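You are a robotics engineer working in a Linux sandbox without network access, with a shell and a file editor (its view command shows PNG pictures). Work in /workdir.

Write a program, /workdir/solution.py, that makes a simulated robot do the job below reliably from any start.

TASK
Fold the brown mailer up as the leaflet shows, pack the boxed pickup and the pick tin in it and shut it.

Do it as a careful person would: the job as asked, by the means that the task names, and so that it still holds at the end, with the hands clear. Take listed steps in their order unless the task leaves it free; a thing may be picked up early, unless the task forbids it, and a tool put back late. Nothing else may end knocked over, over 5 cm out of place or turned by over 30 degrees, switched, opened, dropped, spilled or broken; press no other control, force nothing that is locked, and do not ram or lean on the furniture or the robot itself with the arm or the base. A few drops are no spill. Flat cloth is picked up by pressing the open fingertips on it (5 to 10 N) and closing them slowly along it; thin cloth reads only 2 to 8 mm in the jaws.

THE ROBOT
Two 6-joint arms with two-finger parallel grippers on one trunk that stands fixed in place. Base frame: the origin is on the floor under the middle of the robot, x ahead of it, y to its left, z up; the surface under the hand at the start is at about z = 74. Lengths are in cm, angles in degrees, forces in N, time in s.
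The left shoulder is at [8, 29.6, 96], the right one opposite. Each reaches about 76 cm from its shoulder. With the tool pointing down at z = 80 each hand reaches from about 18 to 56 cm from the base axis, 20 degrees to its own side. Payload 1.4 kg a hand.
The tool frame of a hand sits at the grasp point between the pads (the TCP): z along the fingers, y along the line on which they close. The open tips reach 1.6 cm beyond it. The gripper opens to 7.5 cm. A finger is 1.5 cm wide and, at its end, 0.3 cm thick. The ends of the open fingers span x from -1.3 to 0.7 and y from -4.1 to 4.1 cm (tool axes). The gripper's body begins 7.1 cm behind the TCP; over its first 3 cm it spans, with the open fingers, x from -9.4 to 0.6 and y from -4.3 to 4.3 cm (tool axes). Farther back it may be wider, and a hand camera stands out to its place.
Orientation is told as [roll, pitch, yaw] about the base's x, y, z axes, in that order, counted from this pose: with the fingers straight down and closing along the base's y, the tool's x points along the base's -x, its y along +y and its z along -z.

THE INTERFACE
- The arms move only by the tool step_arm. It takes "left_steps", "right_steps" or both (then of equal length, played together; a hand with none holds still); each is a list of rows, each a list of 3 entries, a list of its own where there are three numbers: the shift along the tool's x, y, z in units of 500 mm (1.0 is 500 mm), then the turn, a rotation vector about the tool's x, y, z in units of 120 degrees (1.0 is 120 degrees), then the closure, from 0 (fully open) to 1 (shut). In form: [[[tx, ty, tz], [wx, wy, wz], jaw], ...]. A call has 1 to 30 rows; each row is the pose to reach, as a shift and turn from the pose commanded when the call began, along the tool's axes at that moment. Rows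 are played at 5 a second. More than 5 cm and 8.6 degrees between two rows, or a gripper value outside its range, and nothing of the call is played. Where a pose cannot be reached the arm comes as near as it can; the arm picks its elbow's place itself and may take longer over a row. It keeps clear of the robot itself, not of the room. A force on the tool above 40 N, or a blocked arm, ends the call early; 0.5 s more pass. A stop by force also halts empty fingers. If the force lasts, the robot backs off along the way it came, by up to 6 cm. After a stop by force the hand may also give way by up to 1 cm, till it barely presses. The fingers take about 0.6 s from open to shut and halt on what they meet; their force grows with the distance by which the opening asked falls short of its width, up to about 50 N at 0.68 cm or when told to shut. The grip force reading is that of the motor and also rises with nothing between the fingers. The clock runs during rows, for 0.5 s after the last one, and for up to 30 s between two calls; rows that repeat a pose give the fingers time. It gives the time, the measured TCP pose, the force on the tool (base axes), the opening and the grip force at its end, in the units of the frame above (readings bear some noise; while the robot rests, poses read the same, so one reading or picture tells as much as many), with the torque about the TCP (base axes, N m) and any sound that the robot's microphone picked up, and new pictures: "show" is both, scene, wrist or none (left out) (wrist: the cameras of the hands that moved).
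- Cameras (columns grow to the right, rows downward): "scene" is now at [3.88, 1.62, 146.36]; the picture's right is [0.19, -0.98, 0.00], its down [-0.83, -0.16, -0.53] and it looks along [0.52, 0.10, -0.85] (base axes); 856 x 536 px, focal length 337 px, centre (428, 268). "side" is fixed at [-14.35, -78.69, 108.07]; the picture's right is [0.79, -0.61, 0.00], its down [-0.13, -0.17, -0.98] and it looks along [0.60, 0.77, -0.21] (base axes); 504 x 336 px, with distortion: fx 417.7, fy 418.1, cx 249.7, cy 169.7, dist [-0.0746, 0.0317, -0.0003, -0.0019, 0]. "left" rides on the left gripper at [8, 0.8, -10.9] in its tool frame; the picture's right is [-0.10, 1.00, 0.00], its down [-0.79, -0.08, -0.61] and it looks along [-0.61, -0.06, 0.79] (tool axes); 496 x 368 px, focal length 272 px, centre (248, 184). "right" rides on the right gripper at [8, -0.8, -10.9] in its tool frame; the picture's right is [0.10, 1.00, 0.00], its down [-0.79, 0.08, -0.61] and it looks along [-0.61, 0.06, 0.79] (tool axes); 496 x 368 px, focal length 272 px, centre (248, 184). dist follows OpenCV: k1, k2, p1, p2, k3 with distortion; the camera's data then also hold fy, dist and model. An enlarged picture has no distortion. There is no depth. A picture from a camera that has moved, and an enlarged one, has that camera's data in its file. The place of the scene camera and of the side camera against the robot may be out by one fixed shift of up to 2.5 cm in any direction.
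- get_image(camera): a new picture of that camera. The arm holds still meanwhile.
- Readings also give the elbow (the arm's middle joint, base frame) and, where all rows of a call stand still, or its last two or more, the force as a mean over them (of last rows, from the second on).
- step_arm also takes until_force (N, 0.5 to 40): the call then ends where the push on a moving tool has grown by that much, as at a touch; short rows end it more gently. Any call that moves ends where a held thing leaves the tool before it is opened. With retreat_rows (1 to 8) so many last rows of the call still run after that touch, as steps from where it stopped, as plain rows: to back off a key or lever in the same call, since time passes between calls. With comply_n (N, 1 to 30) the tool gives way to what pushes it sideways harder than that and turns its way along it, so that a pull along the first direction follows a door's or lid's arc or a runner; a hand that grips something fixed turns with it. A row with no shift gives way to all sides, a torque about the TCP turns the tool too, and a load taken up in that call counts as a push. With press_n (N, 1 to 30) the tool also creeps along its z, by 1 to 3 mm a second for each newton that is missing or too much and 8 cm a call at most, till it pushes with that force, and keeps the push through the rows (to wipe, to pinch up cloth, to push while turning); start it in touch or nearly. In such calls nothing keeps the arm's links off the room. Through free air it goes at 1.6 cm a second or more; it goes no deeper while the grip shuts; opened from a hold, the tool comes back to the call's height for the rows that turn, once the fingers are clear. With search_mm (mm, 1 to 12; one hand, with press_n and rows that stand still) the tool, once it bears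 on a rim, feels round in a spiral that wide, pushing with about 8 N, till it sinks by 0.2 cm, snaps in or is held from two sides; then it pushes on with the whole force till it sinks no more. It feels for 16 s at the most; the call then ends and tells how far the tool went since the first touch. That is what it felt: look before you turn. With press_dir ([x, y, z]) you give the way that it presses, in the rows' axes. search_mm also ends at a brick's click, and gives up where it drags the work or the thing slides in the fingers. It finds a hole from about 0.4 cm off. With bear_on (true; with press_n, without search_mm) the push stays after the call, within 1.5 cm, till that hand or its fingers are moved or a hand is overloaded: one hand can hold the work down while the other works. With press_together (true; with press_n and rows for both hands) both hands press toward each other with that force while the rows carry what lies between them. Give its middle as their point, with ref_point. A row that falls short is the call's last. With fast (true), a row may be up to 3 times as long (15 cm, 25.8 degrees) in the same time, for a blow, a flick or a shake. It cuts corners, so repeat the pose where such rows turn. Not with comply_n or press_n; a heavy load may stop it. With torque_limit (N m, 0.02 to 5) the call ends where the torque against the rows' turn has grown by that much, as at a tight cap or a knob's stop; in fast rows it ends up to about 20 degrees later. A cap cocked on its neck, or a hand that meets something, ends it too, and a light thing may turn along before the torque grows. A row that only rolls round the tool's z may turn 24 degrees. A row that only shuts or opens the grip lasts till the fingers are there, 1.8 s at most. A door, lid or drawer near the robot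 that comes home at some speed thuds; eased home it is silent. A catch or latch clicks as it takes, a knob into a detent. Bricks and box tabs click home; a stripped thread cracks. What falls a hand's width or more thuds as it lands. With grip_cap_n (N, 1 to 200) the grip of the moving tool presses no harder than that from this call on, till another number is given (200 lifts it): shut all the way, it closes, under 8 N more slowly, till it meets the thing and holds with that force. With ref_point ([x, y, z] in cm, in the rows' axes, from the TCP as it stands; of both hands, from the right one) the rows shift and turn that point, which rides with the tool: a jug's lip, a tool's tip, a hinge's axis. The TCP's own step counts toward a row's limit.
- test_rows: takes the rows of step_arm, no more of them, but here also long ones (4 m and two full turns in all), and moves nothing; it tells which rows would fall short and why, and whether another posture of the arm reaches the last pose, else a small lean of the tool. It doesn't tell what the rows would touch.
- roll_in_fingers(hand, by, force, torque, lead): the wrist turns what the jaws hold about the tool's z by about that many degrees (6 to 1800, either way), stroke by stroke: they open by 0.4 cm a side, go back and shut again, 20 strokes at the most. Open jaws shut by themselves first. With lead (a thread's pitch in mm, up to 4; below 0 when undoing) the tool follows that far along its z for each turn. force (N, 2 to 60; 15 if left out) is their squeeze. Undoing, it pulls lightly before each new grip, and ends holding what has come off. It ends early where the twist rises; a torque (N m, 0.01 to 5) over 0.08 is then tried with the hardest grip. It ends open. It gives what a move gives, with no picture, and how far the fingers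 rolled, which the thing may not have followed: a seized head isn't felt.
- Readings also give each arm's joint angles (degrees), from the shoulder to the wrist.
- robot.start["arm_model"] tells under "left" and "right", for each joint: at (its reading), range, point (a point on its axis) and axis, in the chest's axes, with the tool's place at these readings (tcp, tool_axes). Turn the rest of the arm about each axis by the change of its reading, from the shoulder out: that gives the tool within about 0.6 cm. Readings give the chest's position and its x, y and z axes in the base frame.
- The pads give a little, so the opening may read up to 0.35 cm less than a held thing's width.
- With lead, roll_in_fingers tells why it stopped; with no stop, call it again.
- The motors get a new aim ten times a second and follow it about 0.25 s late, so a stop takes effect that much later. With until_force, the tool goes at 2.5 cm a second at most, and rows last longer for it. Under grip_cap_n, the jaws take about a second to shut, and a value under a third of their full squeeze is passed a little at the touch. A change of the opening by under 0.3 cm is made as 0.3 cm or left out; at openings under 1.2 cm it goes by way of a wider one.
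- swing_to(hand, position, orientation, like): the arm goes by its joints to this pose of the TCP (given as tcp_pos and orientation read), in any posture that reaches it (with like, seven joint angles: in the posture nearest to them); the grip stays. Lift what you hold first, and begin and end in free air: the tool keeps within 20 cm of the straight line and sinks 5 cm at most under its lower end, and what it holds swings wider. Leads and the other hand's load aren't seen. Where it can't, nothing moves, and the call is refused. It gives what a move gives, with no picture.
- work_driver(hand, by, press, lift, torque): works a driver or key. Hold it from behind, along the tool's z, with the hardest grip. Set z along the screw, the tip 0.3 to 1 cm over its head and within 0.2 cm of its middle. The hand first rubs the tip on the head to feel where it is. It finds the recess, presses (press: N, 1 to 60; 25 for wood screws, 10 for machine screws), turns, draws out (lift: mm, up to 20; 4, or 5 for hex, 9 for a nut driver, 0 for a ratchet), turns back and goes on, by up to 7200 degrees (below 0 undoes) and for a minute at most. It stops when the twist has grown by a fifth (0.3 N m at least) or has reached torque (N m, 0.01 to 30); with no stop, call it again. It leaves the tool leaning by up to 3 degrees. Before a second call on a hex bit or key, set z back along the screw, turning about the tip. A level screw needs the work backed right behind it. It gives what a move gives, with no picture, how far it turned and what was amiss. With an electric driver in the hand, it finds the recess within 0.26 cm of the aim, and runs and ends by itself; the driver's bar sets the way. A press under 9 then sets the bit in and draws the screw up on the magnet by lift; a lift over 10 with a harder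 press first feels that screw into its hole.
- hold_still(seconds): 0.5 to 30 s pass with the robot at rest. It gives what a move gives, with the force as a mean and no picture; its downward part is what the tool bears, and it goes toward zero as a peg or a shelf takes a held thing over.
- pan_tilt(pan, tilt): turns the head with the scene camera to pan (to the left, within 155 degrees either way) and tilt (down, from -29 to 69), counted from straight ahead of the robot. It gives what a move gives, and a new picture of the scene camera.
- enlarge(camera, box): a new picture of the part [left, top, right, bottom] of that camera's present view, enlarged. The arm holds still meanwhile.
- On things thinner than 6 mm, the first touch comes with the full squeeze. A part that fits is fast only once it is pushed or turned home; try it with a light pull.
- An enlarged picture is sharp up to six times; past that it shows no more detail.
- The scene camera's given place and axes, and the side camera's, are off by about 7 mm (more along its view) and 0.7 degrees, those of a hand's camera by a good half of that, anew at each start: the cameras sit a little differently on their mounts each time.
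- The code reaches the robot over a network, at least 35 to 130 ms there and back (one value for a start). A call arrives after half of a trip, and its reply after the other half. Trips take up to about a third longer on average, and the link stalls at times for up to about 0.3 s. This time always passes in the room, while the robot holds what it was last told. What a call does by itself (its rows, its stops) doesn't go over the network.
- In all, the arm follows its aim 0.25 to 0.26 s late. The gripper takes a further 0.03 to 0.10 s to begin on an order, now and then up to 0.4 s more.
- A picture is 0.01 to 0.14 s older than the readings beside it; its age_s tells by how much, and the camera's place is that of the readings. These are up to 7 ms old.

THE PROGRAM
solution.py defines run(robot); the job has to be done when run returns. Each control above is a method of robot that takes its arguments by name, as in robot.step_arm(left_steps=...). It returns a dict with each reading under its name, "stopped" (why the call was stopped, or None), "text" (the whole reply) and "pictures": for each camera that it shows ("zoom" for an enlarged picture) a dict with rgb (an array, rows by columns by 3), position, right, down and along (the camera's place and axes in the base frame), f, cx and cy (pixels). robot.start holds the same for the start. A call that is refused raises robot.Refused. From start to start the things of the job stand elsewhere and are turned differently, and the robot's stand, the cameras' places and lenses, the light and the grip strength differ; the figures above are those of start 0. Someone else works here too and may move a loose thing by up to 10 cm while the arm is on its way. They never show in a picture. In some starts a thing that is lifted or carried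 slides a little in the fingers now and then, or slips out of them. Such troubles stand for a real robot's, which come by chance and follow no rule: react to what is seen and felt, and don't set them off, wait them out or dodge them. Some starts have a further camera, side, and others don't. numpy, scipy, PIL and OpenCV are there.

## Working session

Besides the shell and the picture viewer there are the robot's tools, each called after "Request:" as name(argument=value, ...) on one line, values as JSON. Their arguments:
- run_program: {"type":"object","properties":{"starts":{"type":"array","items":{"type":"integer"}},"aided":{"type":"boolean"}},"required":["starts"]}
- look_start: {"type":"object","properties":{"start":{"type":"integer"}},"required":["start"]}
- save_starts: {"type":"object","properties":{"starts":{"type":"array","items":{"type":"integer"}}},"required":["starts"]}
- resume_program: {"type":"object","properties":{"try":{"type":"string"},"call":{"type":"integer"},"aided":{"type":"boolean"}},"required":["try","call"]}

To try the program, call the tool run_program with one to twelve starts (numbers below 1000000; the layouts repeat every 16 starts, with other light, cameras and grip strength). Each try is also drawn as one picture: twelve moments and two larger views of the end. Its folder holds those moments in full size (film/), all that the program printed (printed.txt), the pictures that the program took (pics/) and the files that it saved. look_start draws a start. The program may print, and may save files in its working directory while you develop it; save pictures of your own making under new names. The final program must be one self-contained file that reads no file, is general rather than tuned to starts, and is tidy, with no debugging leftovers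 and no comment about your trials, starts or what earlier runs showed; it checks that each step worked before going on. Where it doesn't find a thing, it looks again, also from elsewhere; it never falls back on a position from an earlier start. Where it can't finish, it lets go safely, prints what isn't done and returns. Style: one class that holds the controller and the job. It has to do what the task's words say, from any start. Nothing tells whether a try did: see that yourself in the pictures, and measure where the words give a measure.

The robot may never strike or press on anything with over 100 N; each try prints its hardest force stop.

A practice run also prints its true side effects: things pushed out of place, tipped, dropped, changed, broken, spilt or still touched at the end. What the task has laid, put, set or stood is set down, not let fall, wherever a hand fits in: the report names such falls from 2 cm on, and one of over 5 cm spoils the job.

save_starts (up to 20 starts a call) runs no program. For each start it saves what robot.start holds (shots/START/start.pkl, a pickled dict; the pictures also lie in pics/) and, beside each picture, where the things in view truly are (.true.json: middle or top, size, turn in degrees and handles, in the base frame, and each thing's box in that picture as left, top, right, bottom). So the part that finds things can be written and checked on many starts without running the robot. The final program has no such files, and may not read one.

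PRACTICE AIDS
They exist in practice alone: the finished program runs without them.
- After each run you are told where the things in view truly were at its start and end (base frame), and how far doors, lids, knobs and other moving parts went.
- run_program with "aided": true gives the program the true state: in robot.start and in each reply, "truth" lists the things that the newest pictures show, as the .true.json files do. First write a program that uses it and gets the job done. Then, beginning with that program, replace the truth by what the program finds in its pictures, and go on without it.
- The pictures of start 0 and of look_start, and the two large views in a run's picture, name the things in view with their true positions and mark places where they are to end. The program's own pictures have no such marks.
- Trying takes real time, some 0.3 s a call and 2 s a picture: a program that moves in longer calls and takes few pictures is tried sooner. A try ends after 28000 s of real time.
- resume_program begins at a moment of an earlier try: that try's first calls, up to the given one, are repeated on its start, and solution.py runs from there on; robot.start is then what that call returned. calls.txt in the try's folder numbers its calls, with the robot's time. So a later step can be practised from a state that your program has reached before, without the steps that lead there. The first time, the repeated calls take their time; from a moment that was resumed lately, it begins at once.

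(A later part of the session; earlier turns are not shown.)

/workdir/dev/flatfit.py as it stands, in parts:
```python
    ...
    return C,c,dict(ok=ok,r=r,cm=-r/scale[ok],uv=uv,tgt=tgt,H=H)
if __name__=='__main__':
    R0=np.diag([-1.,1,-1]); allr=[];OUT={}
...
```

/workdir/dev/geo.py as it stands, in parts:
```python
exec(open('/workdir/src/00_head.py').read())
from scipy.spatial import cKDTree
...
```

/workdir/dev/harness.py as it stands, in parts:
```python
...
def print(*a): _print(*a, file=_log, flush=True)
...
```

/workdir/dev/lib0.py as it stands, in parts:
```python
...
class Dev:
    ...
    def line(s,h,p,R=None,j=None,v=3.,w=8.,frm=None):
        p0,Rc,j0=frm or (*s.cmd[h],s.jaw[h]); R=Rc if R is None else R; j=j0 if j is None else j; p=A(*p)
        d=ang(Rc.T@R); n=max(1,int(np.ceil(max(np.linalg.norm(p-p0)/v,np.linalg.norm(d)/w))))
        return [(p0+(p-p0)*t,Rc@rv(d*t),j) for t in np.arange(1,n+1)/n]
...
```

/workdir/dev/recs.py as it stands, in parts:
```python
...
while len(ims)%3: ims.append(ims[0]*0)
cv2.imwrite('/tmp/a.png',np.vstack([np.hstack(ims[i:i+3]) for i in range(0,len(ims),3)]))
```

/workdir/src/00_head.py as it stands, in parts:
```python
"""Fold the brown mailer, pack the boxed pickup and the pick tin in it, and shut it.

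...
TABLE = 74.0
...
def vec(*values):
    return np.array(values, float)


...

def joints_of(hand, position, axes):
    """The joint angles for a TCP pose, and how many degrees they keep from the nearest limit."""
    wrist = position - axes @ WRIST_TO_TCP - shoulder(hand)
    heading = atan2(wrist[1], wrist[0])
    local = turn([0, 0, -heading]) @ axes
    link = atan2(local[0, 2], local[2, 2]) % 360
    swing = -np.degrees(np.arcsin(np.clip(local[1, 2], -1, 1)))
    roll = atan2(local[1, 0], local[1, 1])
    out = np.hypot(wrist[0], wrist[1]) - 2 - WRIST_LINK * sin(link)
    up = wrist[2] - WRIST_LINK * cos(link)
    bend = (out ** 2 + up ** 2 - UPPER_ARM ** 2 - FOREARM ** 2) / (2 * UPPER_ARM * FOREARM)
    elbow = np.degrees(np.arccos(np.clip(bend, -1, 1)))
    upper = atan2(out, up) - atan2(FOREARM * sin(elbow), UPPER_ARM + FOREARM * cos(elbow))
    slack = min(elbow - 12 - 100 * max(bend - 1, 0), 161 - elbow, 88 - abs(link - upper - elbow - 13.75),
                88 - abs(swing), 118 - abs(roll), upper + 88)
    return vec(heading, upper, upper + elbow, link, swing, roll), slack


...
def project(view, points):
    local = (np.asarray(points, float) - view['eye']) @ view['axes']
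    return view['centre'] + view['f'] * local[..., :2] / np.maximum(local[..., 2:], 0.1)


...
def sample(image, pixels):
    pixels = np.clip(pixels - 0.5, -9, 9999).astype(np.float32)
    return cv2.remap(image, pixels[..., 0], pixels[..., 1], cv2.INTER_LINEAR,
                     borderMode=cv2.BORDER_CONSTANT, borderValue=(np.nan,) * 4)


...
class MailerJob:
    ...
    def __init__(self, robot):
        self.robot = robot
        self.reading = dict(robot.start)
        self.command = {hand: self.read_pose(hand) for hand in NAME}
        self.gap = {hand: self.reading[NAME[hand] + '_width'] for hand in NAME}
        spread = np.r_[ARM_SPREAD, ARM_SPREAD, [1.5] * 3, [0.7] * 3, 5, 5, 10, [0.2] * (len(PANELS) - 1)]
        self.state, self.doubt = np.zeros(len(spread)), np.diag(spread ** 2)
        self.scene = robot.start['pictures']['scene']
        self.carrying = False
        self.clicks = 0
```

```bash
cd /workdir && dev/l | sed -E 's/ [RL](fe|be|o|i)\??=[0-9]+//g'
```

```text
== runs/064_start13
     0 tip [ 1.1  3.9 18.9] lag [-0.1 -0.1  0.2] F [ 2. -5. -0.] lid=-1 tuck=89 Rw=93 Lw=98 [38.8, 0.5] -85.0 0
     1 tip [ 1.2  3.7 17.8] lag [-0.2 -0.1  0.3] F [ 1. -2.  1.] lid=-0 tuck=99 Rw=93 Lw=98 [38.8, 0.5] -85.0 0
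     2 tip [ 1.2  3.6 16.7] lag [-0.3 -0.1  0.3] F [-1.  0.  2.] lid=0 tuck=112 Rw=93 Lw=98 [38.8, 0.5] -85.0 0
     3 tip [ 1.2  2.8 16. ] lag [-0.4 -0.5  0.7] F [-0. -1.  8.] lid=8 tuck=115 Rw=93 Lw=98 [38.8, 0.5] -85.0 0
     4 tip [ 1.1  2.  15.5] lag [-0.5 -0.4  0.7] F [-1.  3.  8.] lid=12 tuck=115 Rw=93 Lw=98 [38.8, 0.5] -85.0 0
     5 tip [ 1.1  1.2 15. ] lag [-0.5 -0.2  0.8] F [0. 1. 9.] lid=17 tuck=115 Rw=93 Lw=98 [38.8, 0.5] -85.0 0
     6 tip [ 1.   0.3 14. ] lag [-0.6 -0.1  0.7] F [1. 2. 9.] lid=24 tuck=115 Rw=93 Lw=98 [38.8, 0.5] -85.0 0
     7 tip [ 1.1 -0.4 12.6] lag [-0.5  0.   0.8] F [ 2. -4.  8.] lid=34 tuck=115 Rw=93 Lw=98 [38.8, 0.5] -85.0 0
     8 tip [ 1.1 -1.3 11.6] lag [-0.6  0.   0.6] F [ 0. -0.  6.] lid=45 tuck=115 Rw=93 Lw=98 [38.8, 0.5] -85.0 0
     9 tip [ 1.2 -1.7 10.6] lag [-0.5  0.2  0.4] F [-1.  1.  4.] lid=53 tuck=115 Rw=93 Lw=98 [38.8, 0.5] -85.0 0
    10 tip [ 1.2 -2.   9.9] lag [-0.6  0.4  0.5] F [-0. -1.  5.] lid=58 tuck=115 Rw=93 Lw=98 [38.8, 0.5] -85.0 0
    11 tip [ 1.2 -2.3  9.3] lag [-0.6  0.5  0.5] F [-0.  1.  4.] lid=63 tuck=115 Rw=93 Lw=98 [38.8, 0.5] -85.0 0
    12 tip [ 1.2 -2.4  8.7] lag [-0.7  0.6  0.5] F [-2.  2.  3.] lid=68 tuck=115 Rw=93 Lw=98 [38.8, 0.5] -85.0 0
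    13 tip [ 1.2 -2.3  9.7] lag [-0.4  0.6  0.4] F [ 0. -4.  2.] lid=64 tuck=106 Rw=93 Lw=98 [38.8, 0.5] -85.0 0
    14 tip [ 1.2 -2.9  9.7] lag [-0.4  1.1  0.3] F [1. 0. 2.] lid=61 tuck=107 Rw=93 Lw=98 [38.8, 0.4] -85.0 0
    15 tip [ 1.1 -3.4  8.7] lag [-0.4  1.   0.5] F [1. 0. 4.] lid=73 tuck=103 Rw=93 Lw=98 [38.7, 0.4] -86.0 0
    16 tip [ 1.2 -3.5  7.6] lag [-0.5  1.2  0.6] F [-1. -0.  5.] lid=86 tuck=94 Rw=93 Lw=98 [38.7, 0.4] -86.0 0
    17 tip [ 1.3 -3.7  7. ] lag [-1.1  1.4  0.8] F [ 1. -1.  6.] lid=91 tuck=88 Rw=93 Lw=98 [38.7, 0.4] -86.0 0
    fit ['0.79', '0.99', '0.99']
shut       t=677 [38.7, 0.4, 74.1] -86.0 0 front=89 back?=91 lid=91 tuck?=88 Rw=93 Rt=89 Lw=98 Lt=91
later      t=708 [38.7, 0.4, 74.1] -86.0 0 front=89 back?=91 lid=91 tuck?=88 Rw=93 Rt=89 Lw=98 Lt=91
CKPT shut call 384 t=708
```

View /workdir/runs/064_start13/film.png

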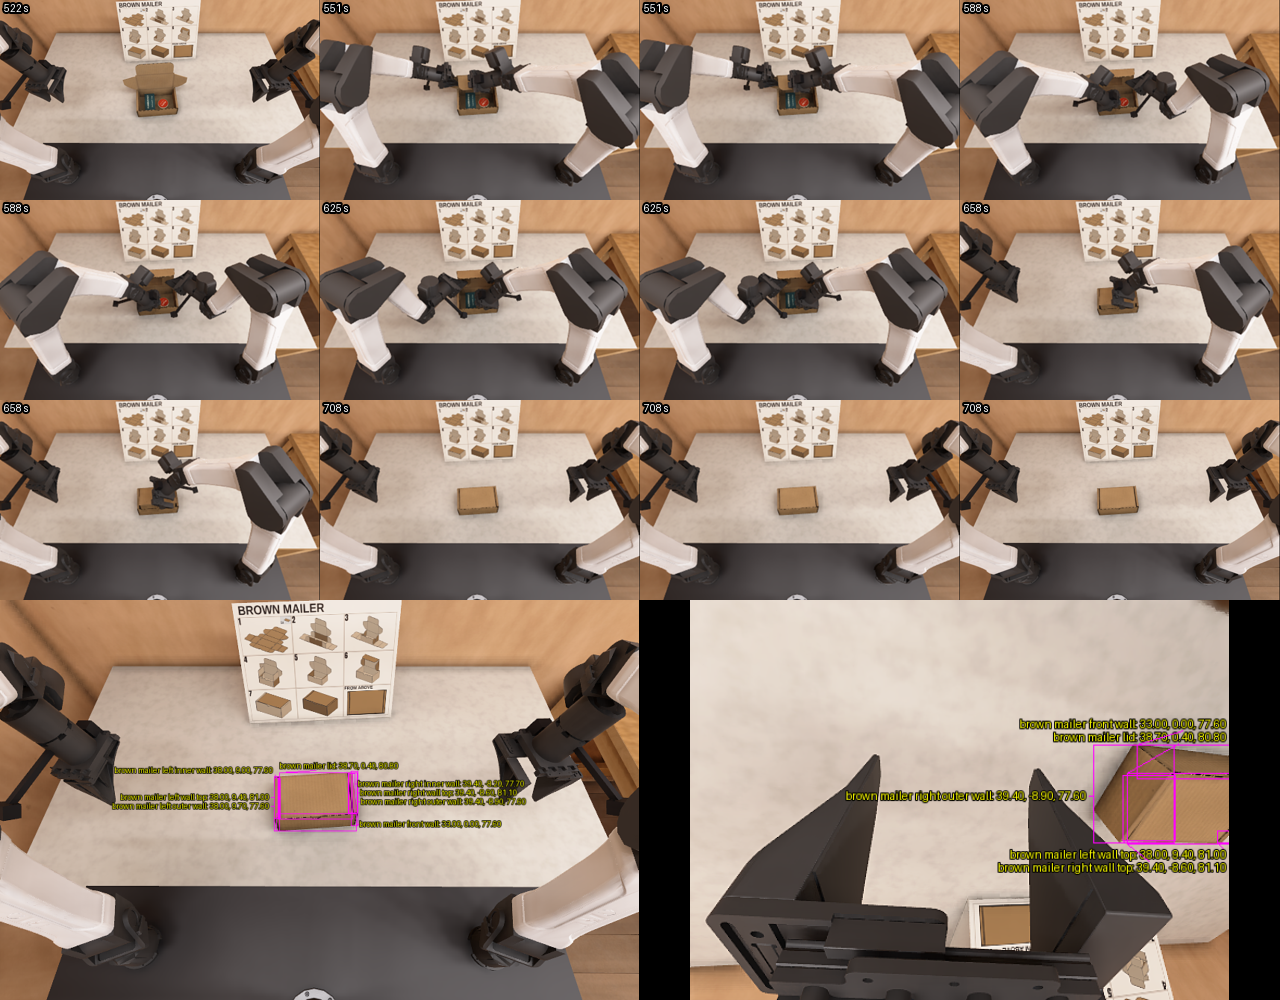

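```bash
cd /workdir
ls shots/0 shots/0/pics
```

```text
shots/0:
pics
start.pkl

shots/0/pics:
000_left.json
000_left.png
000_left.true.json
000_right.json
000_right.png
000_right.true.json
000_scene.json
000_scene.png
000_scene.true.json
000_side.json
000_side.png
000_side.true.json
```

```bash
cd /workdir && cat > dev/top.py <<'E'
exec(open('/workdir/src/00_head.py').read())
import pickle,json,sys
def load(i):
    s=pickle.load(open(f'/workdir/shots/{i}/start.pkl','rb')); p=s['pictures']['scene']
    v={'rgb':p['rgb'],'f':p['f'],'centre':vec(p['cx'],p['cy']),'eye':vec(*p['position']),'axes':np.stack([p[k] for k in('right','down','along')],1)}
    T=json.load(open(f'/workdir/shots/{i}/pics/000_scene.true.json')); T=T if isinstance(T,list) else T['things']
    return s,v,{t['name']:t for t in T}
if __name__=='__main__':
    ims=[]
    for i in range(16):
        s,v,T=load(i); k=2.7
        x,y=np.meshgrid(95-np.arange(int(95*k))/k,70-np.arange(int(140*k))/k,indexing='ij')
        im=np.nan_to_num(sample(v['rgb'].astype(np.float32),project(v,np.stack([x,y,x*0+TABLE],-1)))).astype(np.uint8).copy()
        for g in (20,40,60,80): cv2.line(im,(0,int((95-g)*k)),(10,int((95-g)*k)),(0,255,0)); cv2.circle(im,(int(70*k),int((95-g)*k)),1,(0,255,0))
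        cv2.putText(im,str(i),(5,18),0,.6,(0,255,0),2); ims.append(im)
        print(i,*['%s %s %s'%(n[:9],T[n]['centre'][:2],T[n]['yaw']) for n in('brown mailer','boxed pickup','pick tin') if n in T], [round(a) for a in s['left_tcp_pos']],[round(a) for a in s['right_tcp_pos']], 'side' in s['pictures'])
    cv2.imwrite('/tmp/a.png',np.vstack([np.hstack(ims[i:i+4]) for i in range(0,16,4)])[...,::-1])
E
python3 dev/top.py
```

```text
0 brown mai [43.5, 11.0] -123.0 boxed pic [33.7, 43.6] 75.0 pick tin [49.4, -27.7] 23.0 [32, 23, 95] [37, -46, 95] True
1 brown mai [40.9, 5.4] 106.0 boxed pic [60.8, 30.8] 137.0 pick tin [42.8, -31.2] 137.0 [25, 47, 101] [32, -11, 99] True
2 brown mai [35.8, 3.0] -119.0 boxed pic [45.0, 36.7] -80.0 pick tin [34.5, -25.9] -159.0 [30, 55, 95] [26, -9, 101] True
3 brown mai [41.4, -0.9] 144.0 boxed pic [34.7, 31.3] 119.0 pick tin [52.1, -25.8] -124.0 [31, 12, 95] [26, -46, 98] True
4 brown mai [35.8, -19.8] 153.0 boxed pic [36.8, 29.0] 112.0 pick tin [49.5, -46.8] -29.0 [31, 38, 95] [19, -53, 100] True
5 brown mai [45.9, -4.2] -112.0 boxed pic [37.8, 30.5] 118.0 pick tin [44.9, -31.8] 54.0 [31, 12, 99] [25, -48, 95] True
6 brown mai [34.3, -7.1] -124.0 boxed pic [59.0, 22.6] -107.0 pick tin [31.5, -38.5] -53.0 [29, 42, 98] [32, -23, 101] True
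7 brown mai [26.5, -15.5] -92.0 boxed pic [43.0, 15.1] 26.0 pick tin [44.8, -45.2] -157.0 [31, 37, 95] [21, -62, 95] True
8 brown mai [35.0, 3.6] -77.0 boxed pic [48.4, 48.4] -43.0 pick tin [40.9, -35.8] 62.0 [24, 48, 98] [26, -9, 100] True
9 brown mai [43.8, 13.9] -109.0 boxed pic [43.9, 52.4] 163.0 pick tin [44.2, -19.2] 30.0 [31, 24, 95] [30, -39, 95] True
10 brown mai [31.0, -3.4] -96.0 boxed pic [51.4, 21.4] 15.0 pick tin [37.5, -33.5] -140.0 [28, 44, 95] [30, -15, 98] True
11 brown mai [34.3, 0.5] -111.0 boxed pic [41.8, 38.5] 90.0 pick tin [38.2, -36.5] -82.0 [30, 14, 101] [26, -9, 102] True
12 brown mai [28.5, 4.7] -85.0 boxed pic [36.3, 35.6] -163.0 pick tin [29.1, -40.1] -50.0 [35, 18, 95] [26, -9, 102] True
13 brown mai [35.2, -3.3] -79.0 boxed pic [46.8, 24.4] -12.0 pick tin [36.5, -35.6] 139.0 [33, 8, 95] [32, -22, 99] True
14 brown mai [41.6, 1.7] -106.0 boxed pic [41.5, 41.3] 51.0 pick tin [48.2, -34.8] 138.0 [34, 20, 95] [36, -16, 95] True
15 brown mai [36.2, -11.0] 11.0 boxed pic [54.3, 31.9] -128.0 pick tin [38.4, -35.0] 35.0 [36, 47, 95] [33, -21, 98] True
```

View /tmp/a.png

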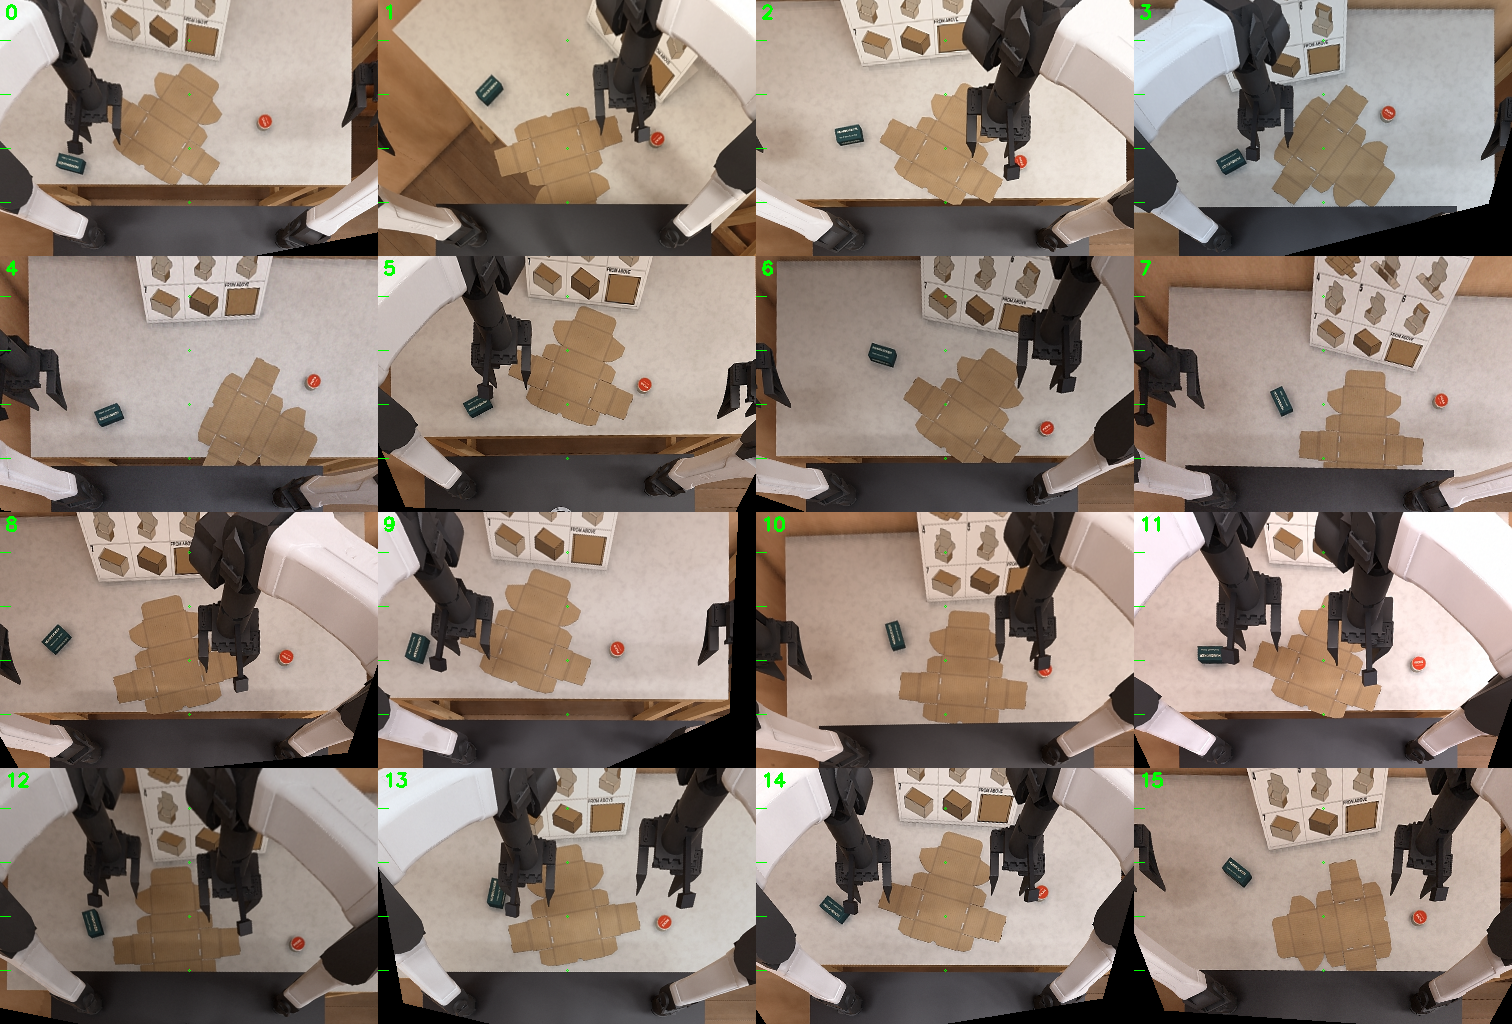

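```bash
cd /workdir
cat > /tmp/c.py <<'E'
import sys; sys.path.insert(0,'/workdir/dev')
from top import *
np.set_printoptions(precision=2,suppress=True,linewidth=200)
tiles=[]
for i in range(16):
    s,v,T=load(i); L=np.log(cv2.GaussianBlur(v['rgb'].astype(np.float32)+6,(0,0),.7))
    def at(p,r=1.5):
        g=np.stack(np.meshgrid(np.linspace(-r,r,9),np.linspace(-r,r,9)),-1); P=np.concatenate([g+p[:2],g[...,:1]*0+p[2]],-1); c=np.nanmedian(sample(L,project(v,P)).reshape(-1,3),0); return vec(c[1],c[0]-c[2],c[0]-c[1])
    m=vec(*T['brown mailer']['centre']); pk=vec(*T['boxed pickup']['centre'])+(0,0,1.35); tn=vec(*T['pick tin']['centre'])+(0,0,.85)
    x,y=np.meshgrid(np.arange(25,60.),np.arange(-45,45.)); G=sample(L,project(v,np.stack([x,y,x*0+74],-1))).reshape(-1,3); G=G[G[:,1]>4.6]; b=G[:,0]-G[:,2]; G=G[b<np.percentile(b,30)+.1]; c=np.median(G,0)
    ref=vec(c[1],c[0]-c[2],c[0]-c[1]); print(i,'table',ref,'card',at(m)-ref,'pickup',at(pk)-ref,'tin',at(tn,1.7)-ref,'deck',at(vec(10,0,90))-ref)
    for n in('boxed pickup','pick tin'):
        u=project(v,vec(*T[n]['centre'])).astype(int); tiles.append(cv2.resize(cv2.getRectSubPix(v['rgb'],(60,60),tuple(map(float,u))),(180,180),interpolation=cv2.INTER_CUBIC))
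cv2.imwrite('/tmp/a.png',np.vstack([np.hstack(tiles[i:i+8]) for i in range(0,32,8)])[...,::-1])
E
python3 /tmp/c.py
```

```text
0 table [5.3  0.11 0.06] card [-0.34  0.42  0.17] pickup [-0.81 -0.3  -0.28] tin [-0.86  1.1   0.8 ] deck [-0.8  -0.1  -0.03]
1 table [5.21 0.2  0.09] card [-0.21  0.39  0.14] pickup [-0.47 -0.29 -0.24] tin [-0.81  0.88  0.65] deck [-0.9  -0.13 -0.04]
2 table [5.34 0.12 0.06] card [-0.33  0.4   0.16] pickup [-0.81 -0.32 -0.3 ] tin [-1.    0.99  0.83] deck [-0.89 -0.09 -0.02]
3 table [ 5.19 -0.03 -0.02] card [-0.35  0.42  0.17] pickup [-1.02 -0.49 -0.41] tin [-0.19  0.31  0.2 ] deck [-1.03 -0.11 -0.02]
4 table [5.24 0.07 0.05] card [-0.33  0.39  0.15] pickup [-0.95 -0.4  -0.34] tin [-0.04  0.08  0.05] deck [-0.97 -0.11 -0.02]
5 table [5.16 0.15 0.08] card [-0.27  0.41  0.16] pickup [-1.17 -0.49 -0.44] tin [ 0.09 -0.03 -0.01] deck [-0.85 -0.11 -0.03]
6 table [5.08 0.13 0.07] card [-0.25  0.38  0.14] pickup [-0.58 -0.19 -0.19] tin [-0.38  0.55  0.45] deck [-0.9  -0.12 -0.03]
7 table [5.15 0.12 0.08] card [-0.36  0.42  0.17] pickup [-0.96 -0.45 -0.37] tin [ 0.15 -0.04 -0.02] deck [-1.02 -0.09 -0.01]
8 table [5.14 0.18 0.11] card [-0.35  0.42  0.16] pickup [-0.81 -0.22 -0.22] tin [-0.88  1.25  0.91] deck [-1.13 -0.1  -0.02]
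9 table [5.27 0.11 0.07] card [-0.39  0.44  0.18] pickup [-1.19 -0.45 -0.4 ] tin [-0.77  0.97  0.7 ] deck [-0.94 -0.09 -0.01]
10 table [5.14 0.22 0.13] card [-0.22  0.35  0.13] pickup [-0.12  0.01  0.01] tin [-1.08 -0.09 -0.02] deck [-0.95 -0.12 -0.03]
11 table [5.41 0.12 0.09] card [-0.38  0.43  0.17] pickup [-1.04 -0.22 -0.22] tin [-0.39  0.52  0.41] deck [-0.97 -0.11 -0.02]
12 table [4.93 0.14 0.07] card [-0.46  0.46  0.18] pickup [-1.04 -0.29 -0.31] tin [-0.78  1.02  0.78] deck [-1.15 -0.08 -0.  ]
13 table [5.2  0.11 0.06] card [-0.23  0.37  0.14] pickup [-1.17 -0.42 -0.39] tin [-0.65  0.93  0.69] deck [-0.93 -0.1  -0.02]
14 table [5.25 0.1  0.06] card [-0.3   0.4   0.16] pickup [-1.07 -0.4  -0.35] tin [-1.    1.2   0.99] deck [-0.88 -0.12 -0.03]
15 table [5.15 0.18 0.1 ] card [-0.26  0.38  0.15] pickup [-1.03 -0.54 -0.48] tin [-0.77  1.08  0.8 ] deck [-1.05 -0.1  -0.02]
```

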